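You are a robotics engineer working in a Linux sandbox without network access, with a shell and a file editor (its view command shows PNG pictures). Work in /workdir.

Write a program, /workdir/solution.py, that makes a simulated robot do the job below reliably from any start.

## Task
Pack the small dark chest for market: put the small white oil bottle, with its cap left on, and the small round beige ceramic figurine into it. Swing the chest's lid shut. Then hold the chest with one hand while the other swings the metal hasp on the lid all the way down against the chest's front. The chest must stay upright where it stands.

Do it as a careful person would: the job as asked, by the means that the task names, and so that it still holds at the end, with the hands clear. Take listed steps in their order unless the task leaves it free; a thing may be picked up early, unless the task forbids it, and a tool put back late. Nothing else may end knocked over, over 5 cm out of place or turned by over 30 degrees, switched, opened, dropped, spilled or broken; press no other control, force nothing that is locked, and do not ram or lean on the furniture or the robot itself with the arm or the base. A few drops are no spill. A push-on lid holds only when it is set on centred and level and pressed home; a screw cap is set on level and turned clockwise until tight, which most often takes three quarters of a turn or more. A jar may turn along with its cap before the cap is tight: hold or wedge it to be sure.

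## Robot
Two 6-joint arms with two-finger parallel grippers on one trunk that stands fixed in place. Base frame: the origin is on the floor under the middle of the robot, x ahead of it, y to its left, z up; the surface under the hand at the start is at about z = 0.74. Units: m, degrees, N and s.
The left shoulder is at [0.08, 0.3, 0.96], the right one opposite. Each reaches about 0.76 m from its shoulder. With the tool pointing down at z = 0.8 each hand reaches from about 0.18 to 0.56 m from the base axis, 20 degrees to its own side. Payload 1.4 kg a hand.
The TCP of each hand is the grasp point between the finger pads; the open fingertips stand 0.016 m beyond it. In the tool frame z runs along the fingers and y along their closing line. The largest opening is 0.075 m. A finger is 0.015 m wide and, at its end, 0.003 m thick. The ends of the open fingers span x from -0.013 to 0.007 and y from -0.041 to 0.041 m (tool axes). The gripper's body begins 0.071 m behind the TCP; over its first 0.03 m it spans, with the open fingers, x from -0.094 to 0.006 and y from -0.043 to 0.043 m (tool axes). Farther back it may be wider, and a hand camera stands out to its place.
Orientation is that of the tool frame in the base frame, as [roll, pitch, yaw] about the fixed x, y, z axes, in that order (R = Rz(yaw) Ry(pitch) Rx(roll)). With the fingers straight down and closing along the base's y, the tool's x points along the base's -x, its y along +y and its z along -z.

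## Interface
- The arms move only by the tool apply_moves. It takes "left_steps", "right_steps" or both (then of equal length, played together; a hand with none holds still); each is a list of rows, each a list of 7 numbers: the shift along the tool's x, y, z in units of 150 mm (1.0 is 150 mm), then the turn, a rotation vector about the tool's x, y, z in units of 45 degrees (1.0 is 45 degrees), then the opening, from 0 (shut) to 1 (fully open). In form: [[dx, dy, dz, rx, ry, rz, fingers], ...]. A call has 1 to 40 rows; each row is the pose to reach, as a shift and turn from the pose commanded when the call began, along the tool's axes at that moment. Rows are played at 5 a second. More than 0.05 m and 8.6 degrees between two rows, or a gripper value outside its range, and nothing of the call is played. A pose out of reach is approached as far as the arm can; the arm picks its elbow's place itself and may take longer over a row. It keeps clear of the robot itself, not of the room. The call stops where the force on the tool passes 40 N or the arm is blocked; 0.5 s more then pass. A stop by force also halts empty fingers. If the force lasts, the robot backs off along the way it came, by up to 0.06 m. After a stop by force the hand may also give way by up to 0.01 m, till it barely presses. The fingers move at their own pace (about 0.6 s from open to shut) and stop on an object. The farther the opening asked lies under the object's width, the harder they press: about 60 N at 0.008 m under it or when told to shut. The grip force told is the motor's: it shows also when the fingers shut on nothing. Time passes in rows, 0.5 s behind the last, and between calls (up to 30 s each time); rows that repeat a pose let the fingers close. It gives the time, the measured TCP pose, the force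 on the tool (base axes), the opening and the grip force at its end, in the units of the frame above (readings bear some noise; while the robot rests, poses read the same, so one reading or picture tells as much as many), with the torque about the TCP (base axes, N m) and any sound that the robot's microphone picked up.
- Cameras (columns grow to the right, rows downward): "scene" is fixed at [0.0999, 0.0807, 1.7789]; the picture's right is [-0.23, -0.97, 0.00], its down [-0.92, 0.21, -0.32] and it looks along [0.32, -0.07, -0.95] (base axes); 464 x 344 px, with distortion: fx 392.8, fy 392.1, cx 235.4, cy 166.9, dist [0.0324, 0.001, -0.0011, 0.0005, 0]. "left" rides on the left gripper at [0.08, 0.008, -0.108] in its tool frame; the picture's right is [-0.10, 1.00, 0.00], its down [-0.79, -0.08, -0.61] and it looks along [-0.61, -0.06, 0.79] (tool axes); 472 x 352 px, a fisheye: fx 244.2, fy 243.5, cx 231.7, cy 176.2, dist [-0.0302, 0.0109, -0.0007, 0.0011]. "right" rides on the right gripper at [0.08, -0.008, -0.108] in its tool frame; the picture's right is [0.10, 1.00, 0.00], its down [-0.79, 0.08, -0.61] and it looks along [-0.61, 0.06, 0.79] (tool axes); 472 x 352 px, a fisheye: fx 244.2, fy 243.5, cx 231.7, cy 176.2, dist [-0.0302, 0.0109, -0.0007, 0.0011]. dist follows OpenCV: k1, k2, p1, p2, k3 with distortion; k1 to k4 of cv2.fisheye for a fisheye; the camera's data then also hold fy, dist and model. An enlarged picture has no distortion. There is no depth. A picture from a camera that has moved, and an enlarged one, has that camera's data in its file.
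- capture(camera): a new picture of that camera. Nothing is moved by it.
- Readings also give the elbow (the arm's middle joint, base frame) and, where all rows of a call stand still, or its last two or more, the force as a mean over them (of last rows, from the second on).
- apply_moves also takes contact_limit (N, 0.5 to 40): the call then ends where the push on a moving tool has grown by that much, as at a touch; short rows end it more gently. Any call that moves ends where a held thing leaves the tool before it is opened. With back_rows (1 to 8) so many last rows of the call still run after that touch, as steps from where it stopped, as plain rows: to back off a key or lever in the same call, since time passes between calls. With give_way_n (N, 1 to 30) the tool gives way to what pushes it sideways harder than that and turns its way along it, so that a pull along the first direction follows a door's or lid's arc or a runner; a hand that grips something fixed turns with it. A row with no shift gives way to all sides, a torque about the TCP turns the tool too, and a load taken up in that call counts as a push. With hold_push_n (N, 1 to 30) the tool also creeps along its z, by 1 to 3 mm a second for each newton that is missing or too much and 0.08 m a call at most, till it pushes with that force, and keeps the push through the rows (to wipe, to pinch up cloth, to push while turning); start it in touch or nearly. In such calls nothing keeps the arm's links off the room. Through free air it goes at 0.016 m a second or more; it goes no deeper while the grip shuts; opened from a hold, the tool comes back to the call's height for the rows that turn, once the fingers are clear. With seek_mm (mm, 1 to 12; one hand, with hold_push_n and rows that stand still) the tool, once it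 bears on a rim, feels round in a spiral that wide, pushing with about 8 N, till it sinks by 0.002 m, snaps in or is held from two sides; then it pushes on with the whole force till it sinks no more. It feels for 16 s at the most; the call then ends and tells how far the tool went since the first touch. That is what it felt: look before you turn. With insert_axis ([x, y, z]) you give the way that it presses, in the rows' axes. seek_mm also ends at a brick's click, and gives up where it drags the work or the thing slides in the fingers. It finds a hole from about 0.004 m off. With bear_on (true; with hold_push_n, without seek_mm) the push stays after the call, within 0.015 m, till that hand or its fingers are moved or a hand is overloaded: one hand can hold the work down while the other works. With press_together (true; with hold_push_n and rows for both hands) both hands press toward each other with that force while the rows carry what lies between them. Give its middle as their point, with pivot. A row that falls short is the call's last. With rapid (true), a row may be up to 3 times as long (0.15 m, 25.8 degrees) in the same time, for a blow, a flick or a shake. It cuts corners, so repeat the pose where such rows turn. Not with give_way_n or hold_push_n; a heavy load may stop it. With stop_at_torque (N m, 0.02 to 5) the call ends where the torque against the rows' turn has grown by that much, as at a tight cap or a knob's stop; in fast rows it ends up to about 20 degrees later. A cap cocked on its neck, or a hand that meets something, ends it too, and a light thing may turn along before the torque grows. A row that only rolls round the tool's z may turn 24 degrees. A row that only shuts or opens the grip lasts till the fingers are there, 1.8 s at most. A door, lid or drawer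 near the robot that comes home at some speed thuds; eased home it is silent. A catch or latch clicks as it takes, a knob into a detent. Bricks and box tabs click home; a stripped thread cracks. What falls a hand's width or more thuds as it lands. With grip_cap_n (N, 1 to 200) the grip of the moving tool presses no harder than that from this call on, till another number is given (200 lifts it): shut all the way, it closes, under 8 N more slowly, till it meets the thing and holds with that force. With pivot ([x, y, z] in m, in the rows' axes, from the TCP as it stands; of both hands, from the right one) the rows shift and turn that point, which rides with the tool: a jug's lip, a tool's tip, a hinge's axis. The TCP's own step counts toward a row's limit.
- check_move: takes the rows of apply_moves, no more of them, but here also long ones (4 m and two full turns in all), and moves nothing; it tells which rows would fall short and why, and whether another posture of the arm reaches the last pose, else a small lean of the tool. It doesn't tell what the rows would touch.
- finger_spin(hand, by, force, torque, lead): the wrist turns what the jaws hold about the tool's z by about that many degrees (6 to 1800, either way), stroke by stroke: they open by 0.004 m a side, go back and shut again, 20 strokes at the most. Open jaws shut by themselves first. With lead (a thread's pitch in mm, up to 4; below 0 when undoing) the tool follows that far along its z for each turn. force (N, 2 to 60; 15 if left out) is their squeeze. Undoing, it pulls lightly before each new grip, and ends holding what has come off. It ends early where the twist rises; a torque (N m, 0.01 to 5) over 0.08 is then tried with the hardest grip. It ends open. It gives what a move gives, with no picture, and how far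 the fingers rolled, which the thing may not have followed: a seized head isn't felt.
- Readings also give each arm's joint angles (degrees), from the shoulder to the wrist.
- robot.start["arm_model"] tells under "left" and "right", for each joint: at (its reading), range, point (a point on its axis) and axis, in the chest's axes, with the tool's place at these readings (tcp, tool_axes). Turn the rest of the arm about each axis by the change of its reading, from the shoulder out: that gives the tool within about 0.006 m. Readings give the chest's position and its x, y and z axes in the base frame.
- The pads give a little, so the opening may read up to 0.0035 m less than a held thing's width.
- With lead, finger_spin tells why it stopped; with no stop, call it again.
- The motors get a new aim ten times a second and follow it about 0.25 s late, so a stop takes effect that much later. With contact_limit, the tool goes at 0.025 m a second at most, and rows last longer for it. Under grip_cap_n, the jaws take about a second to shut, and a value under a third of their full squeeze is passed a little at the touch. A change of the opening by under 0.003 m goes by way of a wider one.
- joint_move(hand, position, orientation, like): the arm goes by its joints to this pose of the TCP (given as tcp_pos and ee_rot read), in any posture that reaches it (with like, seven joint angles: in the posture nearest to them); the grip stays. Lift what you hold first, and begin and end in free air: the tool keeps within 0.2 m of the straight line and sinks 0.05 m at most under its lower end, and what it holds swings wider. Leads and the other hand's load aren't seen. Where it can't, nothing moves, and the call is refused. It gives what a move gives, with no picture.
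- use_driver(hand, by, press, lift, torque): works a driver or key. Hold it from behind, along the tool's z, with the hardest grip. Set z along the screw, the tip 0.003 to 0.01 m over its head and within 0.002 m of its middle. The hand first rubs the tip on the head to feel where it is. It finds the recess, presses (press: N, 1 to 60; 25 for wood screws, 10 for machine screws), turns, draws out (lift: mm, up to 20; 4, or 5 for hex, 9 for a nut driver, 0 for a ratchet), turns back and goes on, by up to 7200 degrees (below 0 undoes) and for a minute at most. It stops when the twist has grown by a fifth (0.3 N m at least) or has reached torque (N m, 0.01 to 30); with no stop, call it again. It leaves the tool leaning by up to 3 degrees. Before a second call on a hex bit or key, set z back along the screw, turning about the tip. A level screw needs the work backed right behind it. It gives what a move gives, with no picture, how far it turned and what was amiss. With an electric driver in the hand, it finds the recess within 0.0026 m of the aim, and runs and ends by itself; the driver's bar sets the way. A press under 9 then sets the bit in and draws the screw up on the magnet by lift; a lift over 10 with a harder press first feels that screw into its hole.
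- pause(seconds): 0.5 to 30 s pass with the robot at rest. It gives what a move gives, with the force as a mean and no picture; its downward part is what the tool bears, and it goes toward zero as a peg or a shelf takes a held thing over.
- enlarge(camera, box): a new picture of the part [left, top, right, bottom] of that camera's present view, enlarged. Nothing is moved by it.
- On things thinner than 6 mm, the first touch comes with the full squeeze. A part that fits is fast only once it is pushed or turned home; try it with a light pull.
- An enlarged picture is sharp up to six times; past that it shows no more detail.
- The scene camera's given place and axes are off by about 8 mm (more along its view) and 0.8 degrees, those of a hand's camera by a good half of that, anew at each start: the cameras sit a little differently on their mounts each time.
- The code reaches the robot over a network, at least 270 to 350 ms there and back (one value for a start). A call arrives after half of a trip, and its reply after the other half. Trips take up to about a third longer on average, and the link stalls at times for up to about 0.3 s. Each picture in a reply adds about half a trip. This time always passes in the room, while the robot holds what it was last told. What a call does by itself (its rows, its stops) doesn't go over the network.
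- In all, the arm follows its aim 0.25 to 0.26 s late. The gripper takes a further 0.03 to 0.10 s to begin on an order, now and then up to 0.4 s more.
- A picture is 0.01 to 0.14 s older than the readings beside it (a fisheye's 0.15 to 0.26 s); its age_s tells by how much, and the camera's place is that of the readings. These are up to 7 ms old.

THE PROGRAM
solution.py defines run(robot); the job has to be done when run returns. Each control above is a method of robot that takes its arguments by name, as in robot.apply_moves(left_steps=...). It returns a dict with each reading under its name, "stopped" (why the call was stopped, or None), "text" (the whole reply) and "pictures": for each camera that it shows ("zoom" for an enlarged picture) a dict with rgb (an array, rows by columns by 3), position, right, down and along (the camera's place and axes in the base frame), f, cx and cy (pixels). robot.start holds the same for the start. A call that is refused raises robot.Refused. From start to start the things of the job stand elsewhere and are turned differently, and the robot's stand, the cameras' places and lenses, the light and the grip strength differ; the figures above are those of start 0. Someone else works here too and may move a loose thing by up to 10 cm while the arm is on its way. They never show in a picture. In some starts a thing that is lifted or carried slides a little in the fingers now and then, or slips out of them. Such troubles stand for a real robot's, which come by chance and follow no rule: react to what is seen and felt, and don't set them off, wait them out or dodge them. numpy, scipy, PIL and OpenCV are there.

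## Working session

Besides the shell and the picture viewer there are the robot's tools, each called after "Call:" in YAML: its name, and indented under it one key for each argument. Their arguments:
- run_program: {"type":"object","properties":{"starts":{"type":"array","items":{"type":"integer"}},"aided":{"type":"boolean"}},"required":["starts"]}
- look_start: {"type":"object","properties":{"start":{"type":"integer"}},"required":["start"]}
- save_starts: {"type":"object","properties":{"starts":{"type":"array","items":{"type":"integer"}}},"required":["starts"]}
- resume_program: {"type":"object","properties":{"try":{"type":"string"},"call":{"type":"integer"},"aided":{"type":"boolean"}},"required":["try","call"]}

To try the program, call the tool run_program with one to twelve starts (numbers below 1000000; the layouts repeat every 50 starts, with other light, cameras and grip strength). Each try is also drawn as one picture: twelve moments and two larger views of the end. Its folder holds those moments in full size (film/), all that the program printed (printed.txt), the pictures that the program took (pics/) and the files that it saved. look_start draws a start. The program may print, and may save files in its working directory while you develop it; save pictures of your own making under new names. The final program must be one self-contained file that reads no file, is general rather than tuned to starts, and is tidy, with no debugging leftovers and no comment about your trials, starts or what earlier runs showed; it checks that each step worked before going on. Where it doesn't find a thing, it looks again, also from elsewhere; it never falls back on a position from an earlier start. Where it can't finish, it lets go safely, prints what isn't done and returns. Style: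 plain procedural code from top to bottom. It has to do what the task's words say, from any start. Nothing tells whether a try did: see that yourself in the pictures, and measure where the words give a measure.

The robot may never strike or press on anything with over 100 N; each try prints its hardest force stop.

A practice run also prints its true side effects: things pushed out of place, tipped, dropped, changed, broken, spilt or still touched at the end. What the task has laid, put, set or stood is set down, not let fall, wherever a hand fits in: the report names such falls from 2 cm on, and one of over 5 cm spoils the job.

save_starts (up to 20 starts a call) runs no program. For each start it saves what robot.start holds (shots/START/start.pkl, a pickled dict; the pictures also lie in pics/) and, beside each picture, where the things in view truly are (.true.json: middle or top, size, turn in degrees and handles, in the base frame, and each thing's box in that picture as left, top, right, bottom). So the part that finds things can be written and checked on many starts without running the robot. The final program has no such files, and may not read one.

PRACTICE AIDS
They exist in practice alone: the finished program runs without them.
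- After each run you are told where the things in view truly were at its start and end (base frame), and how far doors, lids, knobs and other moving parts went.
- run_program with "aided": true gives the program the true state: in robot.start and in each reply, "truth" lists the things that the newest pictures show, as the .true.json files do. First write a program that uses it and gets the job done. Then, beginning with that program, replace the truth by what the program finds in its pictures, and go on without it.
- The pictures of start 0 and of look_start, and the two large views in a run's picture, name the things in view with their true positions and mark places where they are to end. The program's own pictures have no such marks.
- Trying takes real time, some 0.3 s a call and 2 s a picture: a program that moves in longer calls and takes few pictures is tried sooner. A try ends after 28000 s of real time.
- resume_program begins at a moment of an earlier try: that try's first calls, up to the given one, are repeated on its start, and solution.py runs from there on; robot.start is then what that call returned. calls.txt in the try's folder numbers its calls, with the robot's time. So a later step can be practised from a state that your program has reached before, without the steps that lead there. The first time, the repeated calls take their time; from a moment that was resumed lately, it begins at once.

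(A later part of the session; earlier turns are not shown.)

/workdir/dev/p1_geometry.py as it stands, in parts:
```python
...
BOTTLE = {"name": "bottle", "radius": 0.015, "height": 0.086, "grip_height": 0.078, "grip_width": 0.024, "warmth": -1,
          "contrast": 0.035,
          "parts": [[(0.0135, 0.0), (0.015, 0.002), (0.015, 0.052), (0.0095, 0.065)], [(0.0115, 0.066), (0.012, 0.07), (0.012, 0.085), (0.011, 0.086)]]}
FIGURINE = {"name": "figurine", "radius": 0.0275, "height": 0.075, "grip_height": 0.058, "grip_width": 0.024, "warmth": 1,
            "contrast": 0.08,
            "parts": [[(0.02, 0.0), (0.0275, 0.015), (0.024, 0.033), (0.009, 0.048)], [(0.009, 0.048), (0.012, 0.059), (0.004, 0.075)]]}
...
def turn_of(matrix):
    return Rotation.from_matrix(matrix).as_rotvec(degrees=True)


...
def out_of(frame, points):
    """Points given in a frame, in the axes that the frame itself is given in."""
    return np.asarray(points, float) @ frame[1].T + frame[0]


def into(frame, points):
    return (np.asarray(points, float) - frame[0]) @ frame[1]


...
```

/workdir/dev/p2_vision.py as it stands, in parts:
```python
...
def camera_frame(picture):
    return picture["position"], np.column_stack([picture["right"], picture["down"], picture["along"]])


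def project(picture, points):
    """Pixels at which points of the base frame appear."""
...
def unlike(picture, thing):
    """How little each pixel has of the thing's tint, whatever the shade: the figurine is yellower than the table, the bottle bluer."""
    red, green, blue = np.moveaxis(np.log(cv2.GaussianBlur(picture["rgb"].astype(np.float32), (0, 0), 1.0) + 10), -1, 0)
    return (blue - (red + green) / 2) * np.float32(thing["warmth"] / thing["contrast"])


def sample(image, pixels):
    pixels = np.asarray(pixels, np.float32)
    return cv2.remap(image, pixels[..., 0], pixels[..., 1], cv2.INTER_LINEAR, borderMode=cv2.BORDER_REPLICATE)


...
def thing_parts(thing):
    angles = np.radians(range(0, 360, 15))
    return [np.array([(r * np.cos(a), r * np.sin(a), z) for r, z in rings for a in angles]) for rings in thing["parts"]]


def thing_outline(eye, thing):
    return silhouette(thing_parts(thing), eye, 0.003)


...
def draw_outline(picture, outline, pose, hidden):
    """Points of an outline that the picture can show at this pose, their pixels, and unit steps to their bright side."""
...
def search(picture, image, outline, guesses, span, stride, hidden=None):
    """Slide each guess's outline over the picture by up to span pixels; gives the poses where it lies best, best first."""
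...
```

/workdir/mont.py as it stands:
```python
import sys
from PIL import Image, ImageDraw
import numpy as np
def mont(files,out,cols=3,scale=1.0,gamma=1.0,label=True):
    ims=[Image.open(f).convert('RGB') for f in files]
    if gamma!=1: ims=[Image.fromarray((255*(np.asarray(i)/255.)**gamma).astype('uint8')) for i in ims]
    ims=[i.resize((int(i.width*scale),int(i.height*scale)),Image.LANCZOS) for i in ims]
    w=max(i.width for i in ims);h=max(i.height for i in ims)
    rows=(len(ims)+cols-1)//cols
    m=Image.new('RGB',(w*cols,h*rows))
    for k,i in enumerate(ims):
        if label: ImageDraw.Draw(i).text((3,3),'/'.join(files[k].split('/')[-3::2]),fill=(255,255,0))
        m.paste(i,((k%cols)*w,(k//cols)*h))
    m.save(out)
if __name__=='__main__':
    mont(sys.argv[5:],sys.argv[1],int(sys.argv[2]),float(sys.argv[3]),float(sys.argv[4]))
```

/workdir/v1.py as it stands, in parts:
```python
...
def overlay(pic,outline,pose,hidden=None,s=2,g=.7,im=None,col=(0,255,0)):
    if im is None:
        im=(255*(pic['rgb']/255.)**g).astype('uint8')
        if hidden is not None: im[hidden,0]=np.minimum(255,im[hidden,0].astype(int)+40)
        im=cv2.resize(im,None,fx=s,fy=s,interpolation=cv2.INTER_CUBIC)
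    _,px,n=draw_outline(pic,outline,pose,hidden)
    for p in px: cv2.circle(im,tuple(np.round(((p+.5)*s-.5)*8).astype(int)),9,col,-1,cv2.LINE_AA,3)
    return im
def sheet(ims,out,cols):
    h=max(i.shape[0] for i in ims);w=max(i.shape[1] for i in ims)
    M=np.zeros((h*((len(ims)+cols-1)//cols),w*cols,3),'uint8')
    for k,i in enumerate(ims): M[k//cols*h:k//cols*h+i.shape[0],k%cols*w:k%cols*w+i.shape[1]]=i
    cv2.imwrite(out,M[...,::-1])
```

View /workdir/pics/a.png

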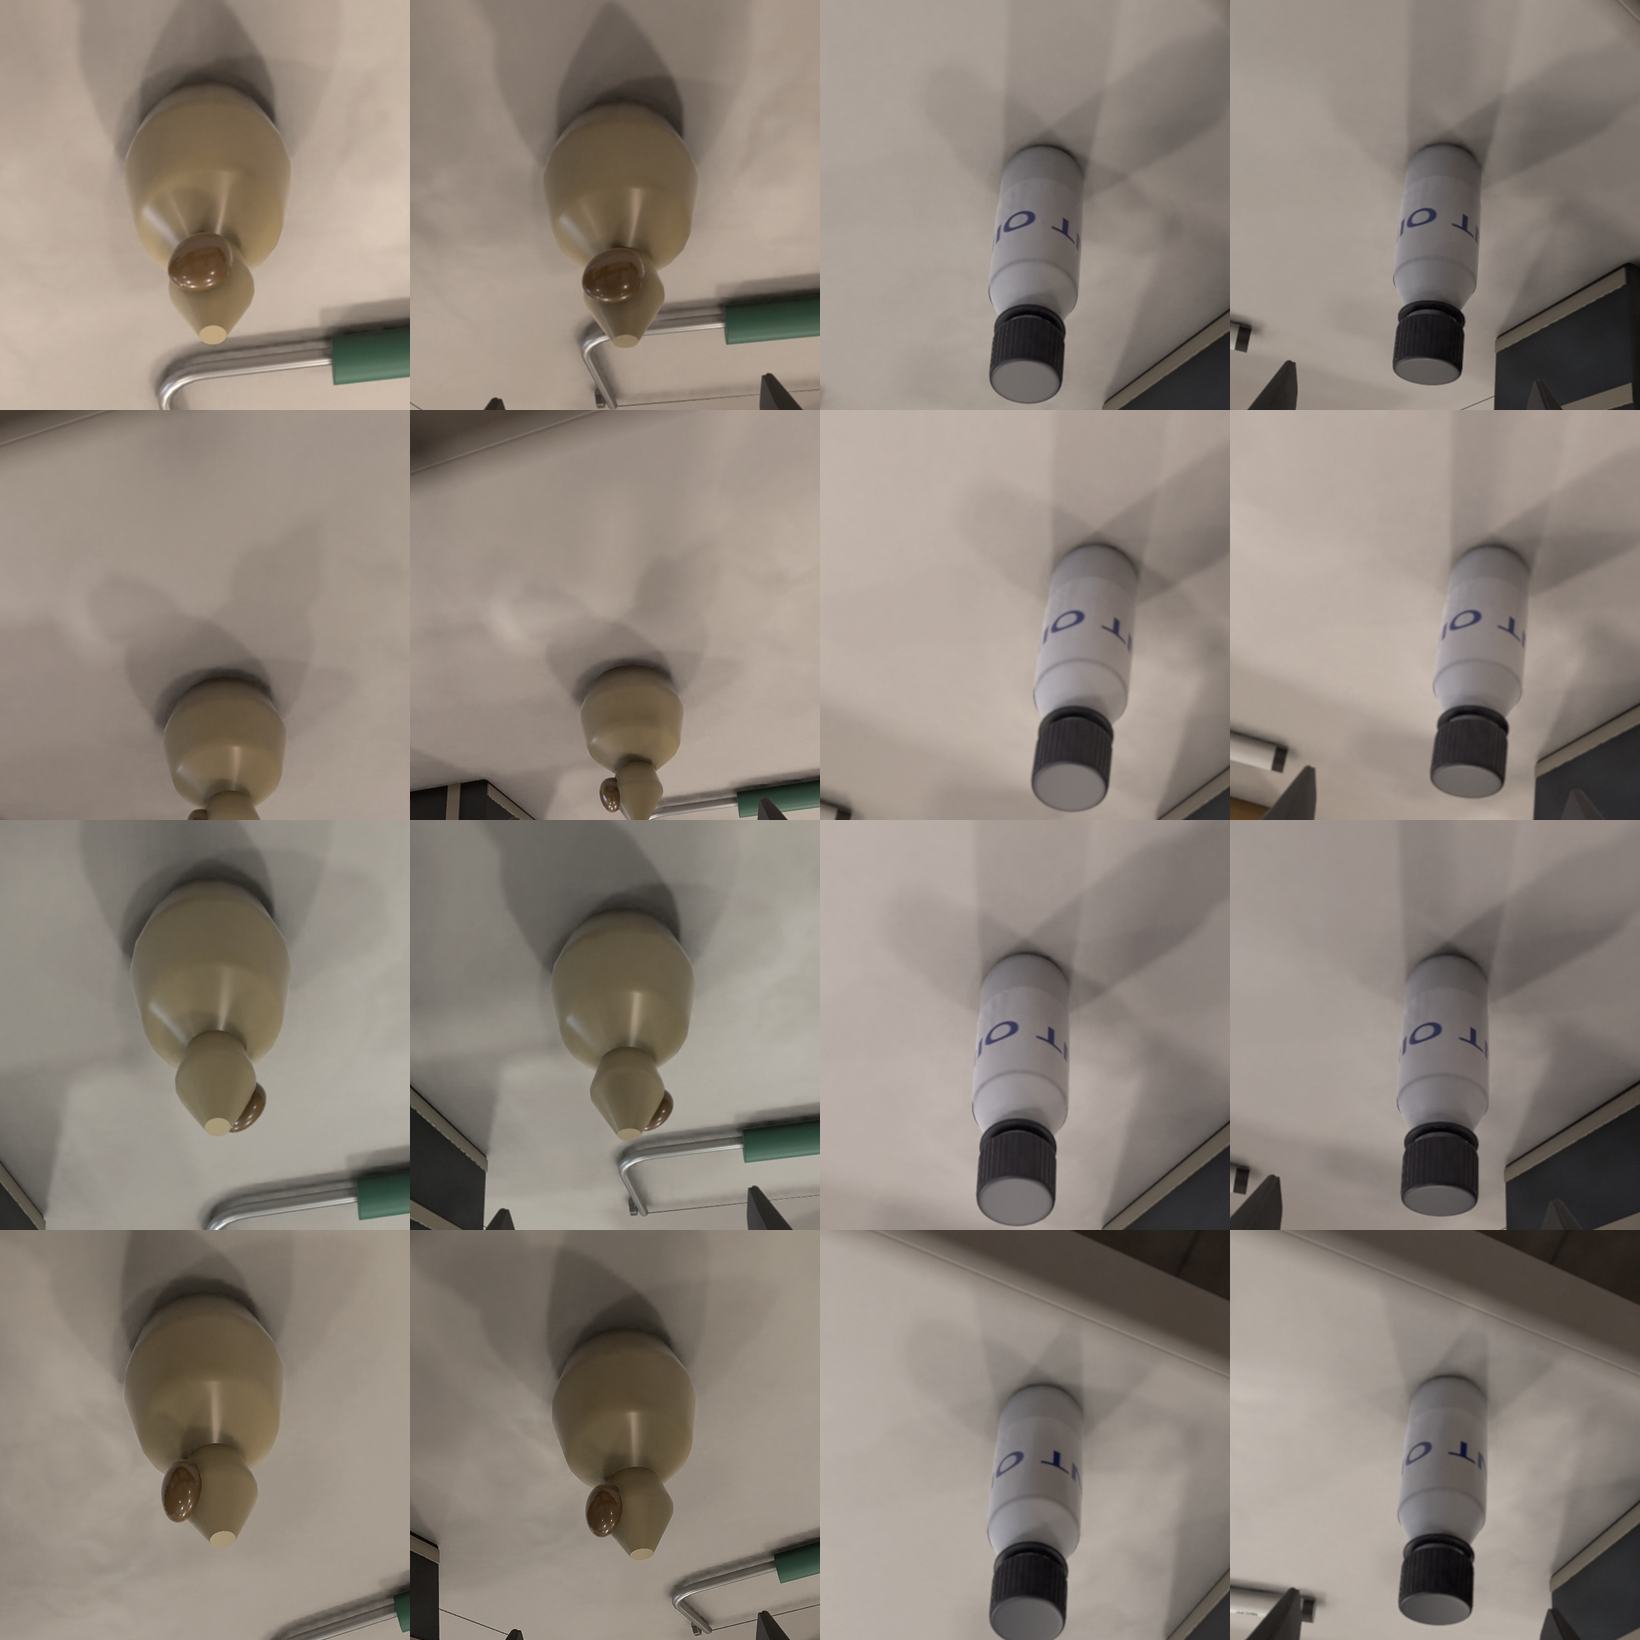

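```bash
cd /workdir; cat > t9.py <<'E'
from v1 import *
ims=[]
for f in sorted(glob.glob('runs/010*/log.pkl')):
    log=pickle.load(open(f,'rb'))
    Z=[r['pictures']['zoom'] for n,k,r in log if n=='enlarge']
    for i,th in ((2,FIGURINE),(5,FIGURINE),(1,BOTTLE),(8,BOTTLE)):
        u=unlike(Z[i],th); u=u-np.median(u); g=np.clip(150+50*u,0,255).astype('uint8')
        if i<3: g=cv2.resize(g[94:254,152:312],(410,410))
        else: g=g[30:440,30:440]
        ims.append(np.dstack([g]*3))
sheet(ims,'pics/a.png',4)
E
python3 t9.py
```

```text
(no output)
```

View /workdir/pics/a.png

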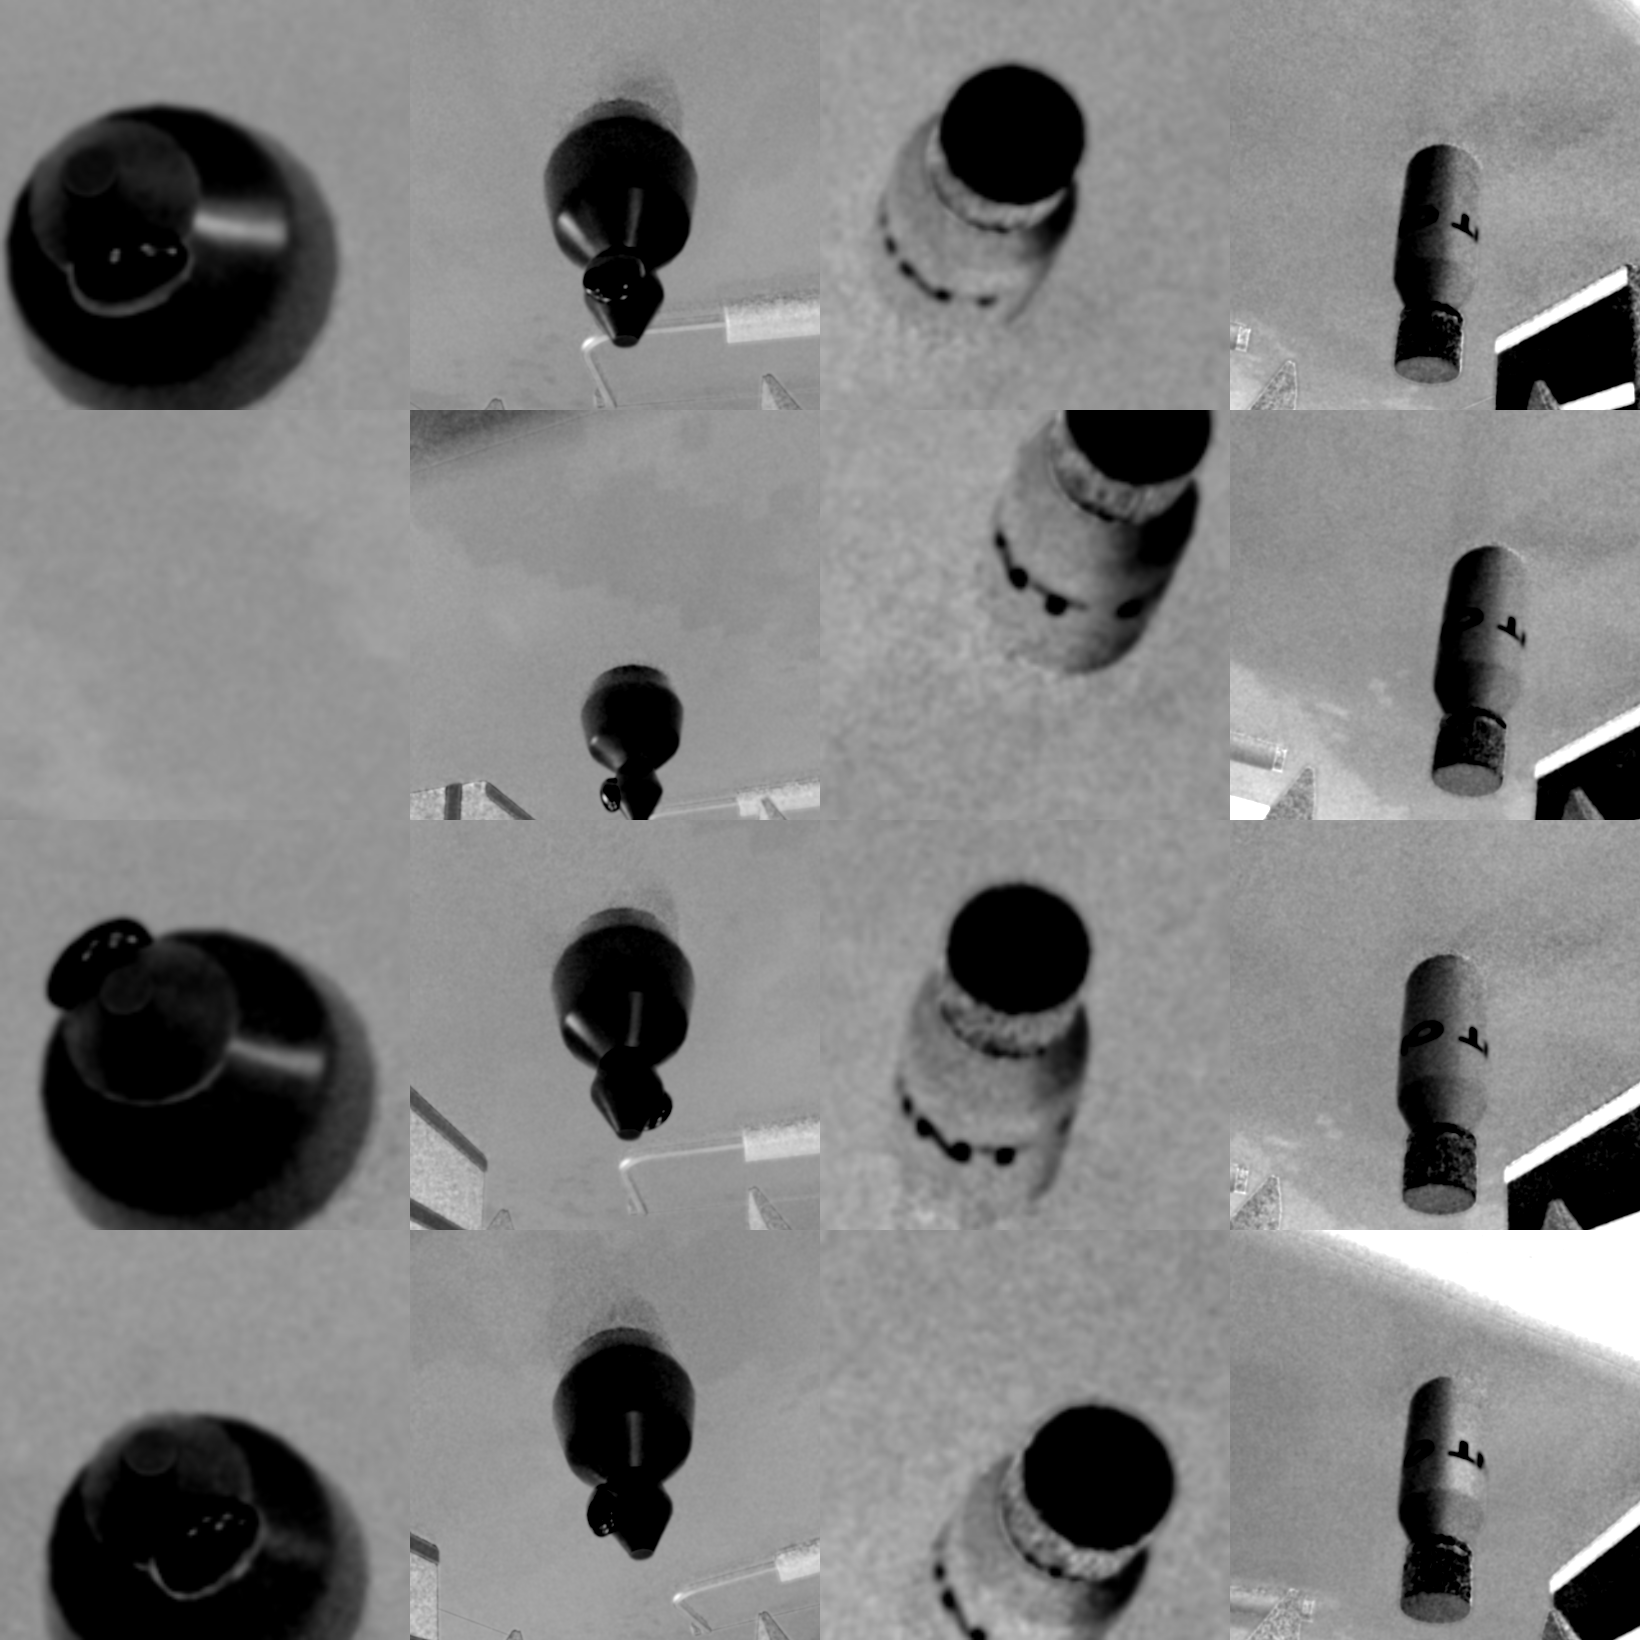

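```bash
cd /workdir; ls runs/009_start2 runs/009_start2/pics runs/008_start2/pics; cat dev/x5.py; cat runs/009_start2/printed.txt | cut -c1-220 | tail -40
```

```text
runs/008_start2/pics:
000_left.json
000_left.png
000_right.json
000_right.png
000_scene.json
000_scene.png
023_zoom.json
023_zoom.png
026_right.json
026_right.png
032_zoom.json
032_zoom.png
040_zoom.json
040_zoom.png
050_zoom.json
050_zoom.png
051_right.json
051_right.png
052_zoom.json
052_zoom.png

runs/009_start2:
calls.txt
film
film.png
log.pkl
pics
printed.txt
solution.py

runs/009_start2/pics:
051_scene.json
051_scene.png
063_right.json
063_right.png
064_zoom.json
064_zoom.png
066_scene.json
066_scene.png
091_right.json
091_right.png
092_zoom.json
092_zoom.png
095_right.json
095_right.png
096_zoom.json
096_zoom.png
def run(robot):
    D=Dev(robot); D.open['right']=0
    r=D.call('capture',camera='scene'); S=r['pictures']['scene']
    C,psi=chest(r); h='right'
    W=lambda X:C+rz(psi)@X
    try:
        R=aim(psi+35,50)
        tip=lambda X,R:W(X)-R@[-0.016,0,0.005]
        D.go(h,tip([-.10,0,.097],R),R)
        for u in np.arange(-.085,-.055,.004):
            r=D.go(h,tip([u,0,.097],R),R,step=0.004,hold=2)
            print('##',round(u,3),state(r),r[h+'_wrist_force'],((pose(r,h)[0]-D.cmd[h][0])*1000).round(1))
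        D.zoom(h,C+[-0.05,0,0.12],0.06)
        D.go(h,tip([-.10,0,.097],R),R)
        C,psi=chest(D.call('capture',camera='scene'))
        RL=aim(psi-50,40)
        D.go('left',[0.4,0.2,0.98],aim(-30,40),o=0)
        D.go('left',W([0.005,0.01,.22]),RL)
        for z in (.19,.18,.17,.16):
            r=D.go('left',W([0.005,0.01,z]),RL,step=0.005,hold=2)
            print('## hold',z,state(r),r['left_wrist_force'],((pose(r,'left')[0]-D.cmd['left'][0])*1000).round(1))
        for u in np.arange(-.085,-.035,.004):
            r=D.go(h,tip([u,0,.097],R),R,step=0.004,hold=2)
            print('##',round(u,3),state(r),r[h+'_wrist_force'],((pose(r,h)[0]-D.cmd[h][0])*1000).round(1),r['left_wrist_force'])
        D.zoom(h,C+[-0.05,0,0.12],0.06)
        D.go(h,tip([-.11,0,.097],R),R)
        D.zoom(h,C+[-0.05,0,0.12],0.06)
        print('##',state(D.r))
    finally: D.save()
## -0.057 (-0.0, -0.0, [0.415, -0.051, 0.807], -92.0, 0, []) [-4.4, -4.1, 1.7] [-8.4 -0.7 -0.2]
13 right to [ 0.309 -0.055  0.828] err mm [-4.1  0.2 -2. ] deg [-0.3  0.   0.1] F [3.2, 1.1, -1.9] q [49.7, 6.6, 0.0, 152.0, -27.1, 102.8, 10.7] ik [ 48.9   6.6   0.  151.6 -27.1 102.1  10.4] None
15 left to [0.4  0.2  0.98] err mm [ 0.7  1.7 -1.8] deg [0.3 0.8 0.6] F [1.5, -0.1, 1.2] q [12.7, -6.5, 0.0, 116.9, 31.6, 79.4, -13.0] ik [ 12.9  -7.2   0.  117.5  31.   79.1 -13.2] None
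16 left to [ 0.426 -0.041  0.96 ] err mm [ 0.5 -0.2  4.5] deg [-0.7 -0.4  0.2] F [-4.1, 3.9, -1.1] q [41.4, 24.2, 0.0, 85.3, 30.2, 83.1, -7.9] ik [41.5 24.8  0.  85.1 30.6 83.2 -8.1] None
17 left to [ 0.426 -0.041  0.93 ] err mm [ 5.2 -4.4 18.5] deg [-1.8 -1.7  0.2] F [-0.2, -0.7, 4.4] q [41.4, 24.8, 0.0, 89.0, 24.2, 83.1, -7.9] ik [41.5 25.9  0.  90.4 24.1 83.2 -8.1] None
## hold 0.19 (-0.0, -0.0, [0.416, -0.052, 0.807], -92.0, 0, []) [-0.2, -0.7, 4.4] [ 5.2 -4.4 18.5]
18 left to [ 0.426 -0.041  0.92 ] err mm [11.3 -9.4 26.6] deg [-3.3 -3.5  0.3] F [0.8, -1.2, 4.9] q [41.4, 24.9, 0.0, 90.4, 20.2, 83.3, -7.9] ik [41.5 26.5  0.  92.  22.1 83.2 -8.1] None
## hold 0.18 (-0.0, -0.0, [0.416, -0.052, 0.807], -92.0, 0, []) [0.8, -1.2, 4.9] [11.3 -9.4 26.6]
19 left to [ 0.426 -0.041  0.91 ] err mm [ 16.5 -13.4  34.4] deg [-4.6 -5.2  0.3] F [1.1, -0.4, 5.4] q [41.4, 25.2, 0.0, 91.9, 16.5, 83.4, -7.9] ik [41.5 27.1  0.  93.4 20.  83.2 -8.1] None
## hold 0.17 (-0.0, -0.0, [0.416, -0.052, 0.807], -92.0, 0, []) [1.1, -0.4, 5.4] [ 16.5 -13.4  34.4]
20 left to [ 0.426 -0.041  0.9  ] err mm [ 22.7 -14.9  39.8] deg [-5.2 -6.7  0.8] F [1.0, -0.4, 4.3] q [41.3, 25.7, 0.0, 93.0, 13.4, 84.1, -8.0] ik [41.5 27.7  0.  94.8 17.9 83.2 -8.1] None
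## hold 0.16 (-0.0, -0.0, [0.416, -0.052, 0.807], -92.0, 0, []) [1.0, -0.4, 4.3] [ 22.7 -14.9  39.8]
21 right to [ 0.324 -0.056  0.828] err mm [-6.6 -1.7 -1. ] deg [-0.2  0.  -0.4] F [-3.7, -2.1, 0.1] q [47.4, 7.6, 0.0, 150.6, -27.2, 101.2, 9.5] ik [ 46.4   8.5   0.  149.4 -27.1 100.2   8.7] None
## -0.085 (-0.0, -0.0, [0.416, -0.052, 0.807], -92.0, 0, []) [-3.7, -2.1, 0.1] [-6.6 -1.7 -1. ] [1.9, -0.1, 5.5]
22 right to [ 0.328 -0.056  0.828] err mm [-6.2 -1.6 -0.5] deg [-0.1 -0.1 -0.4] F [-2.9, -0.8, 2.4] q [46.7, 8.0, 0.0, 150.0, -27.2, 100.8, 9.0] ik [ 45.7   9.    0.  148.8 -27.1  99.7   8.3] None
## -0.081 (-0.0, -0.0, [0.416, -0.052, 0.807], -92.0, 0, []) [-2.9, -0.8, 2.4] [-6.2 -1.6 -0.5] [1.4, 0.0, 5.8]
23 right to [ 0.332 -0.056  0.828] err mm [-6.  -0.7  0.9] deg [ 0.1 -0.2 -0.4] F [-2.8, -1.6, 0.9] q [46.1, 8.4, 0.0, 149.4, -27.2, 100.3, 8.7] ik [ 45.1   9.4   0.  148.2 -27.   99.2   7.8] None
## -0.077 (-0.0, -0.0, [0.416, -0.052, 0.807], -92.0, 0, []) [-2.8, -1.6, 0.9] [-6.  -0.7  0.9] [1.8, 0.5, 6.0]
24 right to [ 0.336 -0.056  0.828] err mm [-5.2 -1.   1.2] deg [ 0.2 -0.3 -0.3] F [-1.8, -0.6, 1.4] q [45.3, 8.8, 0.0, 148.8, -27.2, 99.7, 8.2] ik [ 44.5   9.9   0.  147.6 -27.   98.8   7.4] None
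## -0.073 (-0.0, -0.0, [0.416, -0.052, 0.807], -92.0, 0, []) [-1.8, -0.6, 1.4] [-5.2 -1.   1.2] [1.2, -1.1, 5.3]
25 right to [ 0.34  -0.056  0.828] err mm [-5.6 -1.   2. ] deg [ 0.2 -0.3 -0.4] F [-2.0, -1.4, 0.9] q [44.7, 9.1, 0.0, 148.3, -27.2, 99.3, 7.8] ik [ 43.9  10.4   0.  147.  -26.9  98.3   7. ] None
## -0.069 (-0.0, -0.0, [0.416, -0.052, 0.807], -92.0, 0, []) [-2.0, -1.4, 0.9] [-5.6 -1.   2. ] [0.7, -0.5, 5.4]
26 right to [ 0.344 -0.057  0.828] err mm [-5.5 -0.9  1.9] deg [ 0.3 -0.4 -0.4] F [-3.2, -1.8, 1.4] q [44.1, 9.6, 0.0, 147.7, -27.2, 98.8, 7.4] ik [ 43.3  10.9   0.  146.3 -26.8  97.9   6.6] None
## -0.065 (-0.0, -0.0, [0.416, -0.052, 0.807], -92.0, 0, []) [-3.2, -1.8, 1.4] [-5.5 -0.9  1.9] [0.6, -0.9, 5.3]
27 right to [ 0.348 -0.057  0.828] err mm [-5.5 -0.4  2.5] deg [ 0.3 -0.5 -0.3] F [-2.2, -1.2, 1.1] q [43.6, 10.1, 0.0, 147.0, -27.2, 98.4, 7.0] ik [ 42.7  11.4   0.  145.7 -26.7  97.4   6.3] None
## -0.061 (-0.0, -0.0, [0.416, -0.052, 0.807], -92.0, 0, []) [-2.2, -1.2, 1.1] [-5.5 -0.4  2.5] [1.2, -0.6, 5.6]
28 right to [ 0.352 -0.057  0.828] err mm [-7.3 -0.9  0.4] deg [ 0.1 -0.2 -0.3] F [-3.2, -1.5, 1.7] q [43.1, 10.7, 0.0, 146.6, -27.0, 97.9, 6.7] ik [ 42.1  11.9   0.  145.  -26.6  97.    5.9] None
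## -0.057 (-0.0, -0.0, [0.416, -0.052, 0.807], -92.0, 0, []) [-3.2, -1.5, 1.7] [-7.3 -0.9  0.4] [1.4, 0.5, 5.7]
29 right to [ 0.356 -0.057  0.828] err mm [-10.9  -0.3  -0.5] deg [-0.   0.6  0.4] F [-7.1, -2.8, 3.9] q [42.7, 11.0, 0.0, 146.0, -26.1, 96.9, 6.3] ik [ 41.6  12.4   0.  144.4 -26.5  96.5   5.5] None
## -0.053 (-0.0, -0.0, [0.416, -0.052, 0.807], -92.0, 0, []) [-7.1, -2.8, 3.9] [-10.9  -0.3  -0.5] [1.8, -0.7, 5.4]
30 right to [ 0.36  -0.057  0.828] err mm [-14.1   0.7  -1. ] deg [0.1 1.  0.8] F [-7.5, -3.6, 2.2] q [42.4, 11.3, 0.0, 145.5, -25.7, 96.0, 6.1] ik [ 41.   12.9   0.  143.7 -26.3  96.1   5.2] None
## -0.049 (-0.0, -0.0, [0.417, -0.052, 0.807], -92.0, 0, []) [-7.5, -3.6, 2.2] [-14.1   0.7  -1. ] [1.2, -0.4, 6.0]
31 right to [ 0.364 -0.057  0.828] err mm [-16.3   2.6  -1.5] deg [0.4 1.3 1.3] F [-8.4, -1.9, 3.6] q [42.0, 11.8, 0.0, 144.9, -25.6, 95.2, 5.8] ik [ 40.5  13.4   0.  143.  -26.2  95.7   4.8] None
## -0.045 (-0.0, -0.0, [0.419, -0.05, 0.807], -93.0, 0, []) [-8.4, -1.9, 3.6] [-16.3   2.6  -1.5] [1.3, -0.3, 3.3]
32 right to [ 0.368 -0.057  0.828] err mm [-17.4   4.7  -1.8] deg [0.6 1.5 1.8] F [-8.1, -2.8, 4.7] q [41.6, 12.4, 0.0, 144.1, -25.5, 94.2, 5.5] ik [ 40.   13.9   0.  142.3 -26.   95.3   4.5] None
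## -0.041 (-0.0, -0.0, [0.421, -0.049, 0.807], -93.0, 0, []) [-8.1, -2.8, 4.7] [-17.4   4.7  -1.8] [2.0, 0.5, 4.3]
33 right to [ 0.372 -0.058  0.828] err mm [-19.3   6.   -2. ] deg [0.9 1.9 2.3] F [-9.4, -3.2, 3.1] q [41.1, 12.8, 0.0, 143.5, -25.3, 93.2, 5.2] ik [ 39.4  14.5   0.  141.6 -25.9  94.9   4.1] None
## -0.037 (-0.0, -0.0, [0.424, -0.048, 0.807], -94.0, 0, []) [-9.4, -3.2, 3.1] [-19.3   6.   -2. ] [2.1, 0.2, 4.2]
36 right to [ 0.299 -0.055  0.828] err mm [ 2.6 -1.8 -1.6] deg [-0.5  0.2  0. ] F [3.8, 1.1, -1.5] q [50.1, 5.8, 0.0, 152.6, -26.7, 103.1, 11.0] ik [ 50.7   5.4   0.  152.9 -26.9 103.5  11.6] None
## (-0.0, -0.0, [0.424, -0.048, 0.807], -94.0, 0, [])
```

```bash
cd /workdir; python3 mont.py pics/a.png 4 0.95 0.7 runs/008_start2/pics/0{23_zoom,26_right,32_zoom,40_zoom,50_zoom,52_zoom}.png runs/009_start2/pics/0{63_right,64_zoom,66_scene,92_zoom,95_right,96_zoom}.png
```

```text
(no output)
```

View /workdir/pics/a.png

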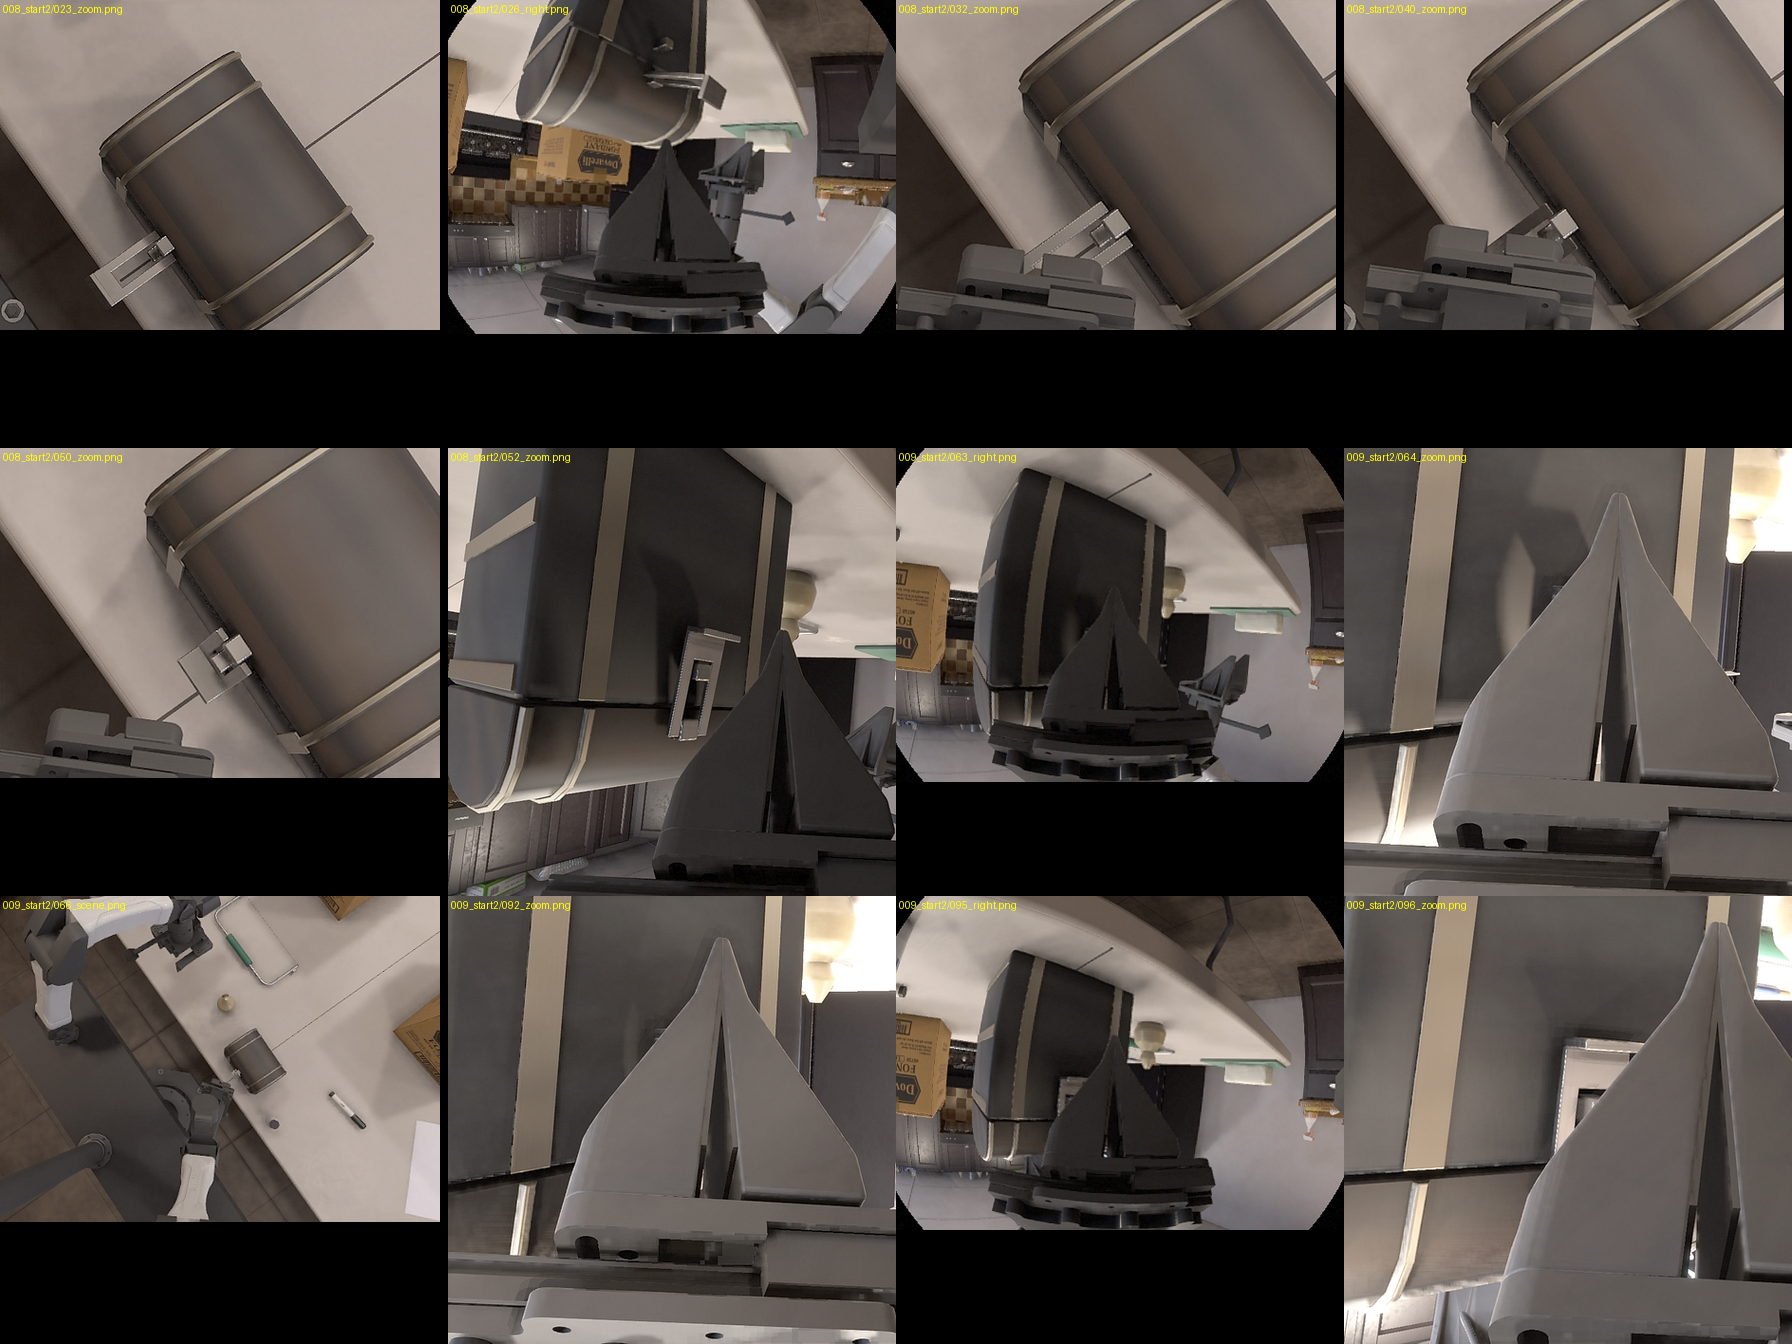

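```bash
cd /workdir; cat > t10.py <<'E'
from t5 import *
from scipy.optimize import least_squares
data=pickle.load(open('hand_fits.pkl','rb'))
def tint(pic,th):
    u=unlike(pic,th)
    if th is BOTTLE:
        g=cv2.GaussianBlur(pic['rgb'].astype(np.float32).mean(2),(0,0),.7); u=np.clip(u-np.median(u),-2,1)+4*np.minimum(g/np.median(g)-.6,0)*1.5
    return np.float32(u)
views={'figurine':[],'bottle':[]}
for (f,h),V in data.items():
    log=pickle.load(open(f,'rb')); th=FIGURINE if h=='left' else BOTTLE
    for i,tool,P,C,share,cnt,q,pic,o in V[-3:]:
        z=log[i+1][2]['pictures']['zoom']; raw=log[i][2]['pictures'][h]
        T={t['name']:t for t in log[i][2]['truth']}; t=T.get('cream hen figurine' if h=='left' else 'small oil bottle')
        Rz=C[1]@P[1].T@camera_frame(pic)[1]@camera_frame(raw)[1].T@camera_frame(z)[1]
        z=dict(z,position=out_of(C,into(P,pic['position'])),right=Rz[:,0],down=Rz[:,1],along=Rz[:,2])
        views[th['name']].append((f[9:16],i,z,(np.array([*t['centre'][:2],.74]),np.eye(3))))
pickle.dump(views,open('thing_views.pkl','wb'))
def misses(pic,img,ol,pose):
    pts,px,n=draw_outline(pic,ol,pose,None); off=np.arange(-6,6.1,.5)
    pr=sample(img,px[:,None]+off[:,None]*n[:,None]); st=pr[:,6:]-pr[:,:-6]; oo=off[3:-3]
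    k=st.argmax(1); hg=st.max(1); c=np.maximum(st-.6*hg[:,None],0)*(abs(oo-oo[k,None])<=2)+1e-9
    return (px+(c@oo/c.sum(1))[:,None]*n)[hg>.5]
for th in(FIGURINE,BOTTLE):
    if th is FIGURINE:
        mk=lambda v:[[(v[0],0),(.0275,v[1]),(v[2],v[3]),(v[4],v[5])],[(v[4],v[5]),(v[6],v[7]),(v[8],.075)]]; v=np.array([.019,.016,.024,.035,.008,.049,.012,.059,.003])
    else:
        mk=lambda v:[[(v[0],0),(.015,.002),(.015,v[1]),(v[2],v[3])],[(v[4],v[3]),(.012,.07),(.012,.085),(.011,.086)]]; v=np.array([.0135,.055,.0095,.066,.011])
    for it in range(3):
        th['parts']=mk(v); ol=lambda e:thing_outline(e,th); E=[];ims=[]
        for nm,i,z,G in views[th['name']]:
            img=tint(z,th); (p,g),=search(z,img,ol,[G],60,3)
            for reach in(12,5): p,share,cnt=fit(z,img,ol,p,G,G[0]+[0,0,.04],.01,.5,reach)
            if it==2: print(th['name'],nm,i,((p[0]-G[0])*1000).round(1),turn_of(p[1]).round(1),round(share,2),int(cnt))
            E.append((z,p,misses(z,img,ol,p))); ims.append(overlay(z,ol,p,s=1)[40:440,90:390])
        def res(v):
            t=dict(th,parts=mk(v)); o=[]
            for z,p,e in E:
                hulls=[cv2.convexHull(project(z,out_of(p,q)).astype('float32')) for q in thing_parts(t)]
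                o+=[max(cv2.pointPolygonTest(hh,(float(a),float(b)),True) for hh in hulls) for a,b in e[::2]]
            return np.r_[o,(v-v0)*1000]
        v0=v; v=least_squares(res,v,loss='cauchy',f_scale=.7,diff_step=1e-2,x_scale=.001).x; print((v*1000).round(1))
    sheet(ims,f'pics/{th["name"]}.png',6)
E
python3 t10.py; python3 mont.py pics/a.png 1 1 1 pics/figurine.png pics/bottle.png
```

```text
[18.7 15.4 23.  34.2  9.  49.4 13.1 58.4  3.1]
[18.4 15.  22.9 34.2  9.3 47.  13.2 58.3  3.4]
figurine start11 41 [-0.5  0.8  0.6] [-0.3  0.3  0. ] 0.75 70
figurine start11 44 [0.1 2.  1.7] [ 0.   0.6 -0. ] 0.7 67
figurine start11 47 [ 0.8 -0.2 -0.7] [-0.3 -0.  -0. ] 0.71 69
figurine start13 41 [-0.9  2.7  0.1] [-0.3  0.2 -0. ] 0.6 51
figurine start13 44 [-10.6   4.9   6. ] [ 0.   0.5 -0. ] 0.5 50
figurine start13 47 [-8.8  4.9  3.2] [-0.1  0.3 -0. ] 0.56 55
figurine start39 41 [-3.3  3.8  1.6] [-0.3  0.1 -0. ] 0.72 68
figurine start39 44 [-1.4  3.  -0.4] [-0.2  0.1 -0. ] 0.7 67
figurine start39 47 [ 0.5  1.7 -2.9] [-0.3  0.4  0. ] 0.67 67
figurine start7/ 41 [-0.3  2.5  0.5] [-0.5  0.3 -0. ] 0.71 68
figurine start7/ 44 [ 0.6  1.9 -0.3] [-0.3  0.3  0. ] 0.69 67
figurine start7/ 47 [-0.1  1.3 -3.2] [-0.9  0.5 -0. ] 0.67 66
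[17.2 14.3 23.  33.8  9.2 47.1 13.3 58.1  3.6]
[13.6 51.2  8.5 65.5 11.2]
[13.6 51.3  7.8 65.5 11.4]
bottle start11 86 [ 0.  -1.1 -0.5] [ 0.   0.1 -0. ] 0.58 50
bottle start11 89 [ 0.9 -0.7 -2.5] [ 0.1  0.2 -0. ] 0.55 47
bottle start11 92 [ 1.1 -0.3 -2.8] [ 0.2  0.2 -0. ] 0.54 46
bottle start13 84 [ 0.1 -1.4 -0.8] [-0.1  0.2 -0. ] 0.46 38
bottle start13 87 [ 0.4 -1.2 -1.4] [ 0.   0.2 -0. ] 0.51 43
bottle start13 90 [ 0.3 -1.3 -1.4] [-0.   0.2 -0. ] 0.47 40
bottle start39 86 [-0.1 -1.2 -0.7] [ 0.1  0.1 -0. ] 0.47 40
bottle start39 89 [ 0.3 -0.9 -1.3] [ 0.1  0.2 -0. ] 0.53 45
bottle start39 92 [ 0.2 -1.  -1.6] [ 0.2  0.3 -0. ] 0.59 50
bottle start7/ 86 [ 0.1 -1.4 -0.2] [ 0.1  0.2 -0. ] 0.49 40
bottle start7/ 89 [ 1.4 -0.8 -2.2] [ 0.3  0.3 -0. ] 0.49 42
bottle start7/ 92 [ 1.7 -0.3 -4. ] [0.5 0.4 0. ] 0.46 39
[13.7 51.3  7.6 65.5 11.5]
```

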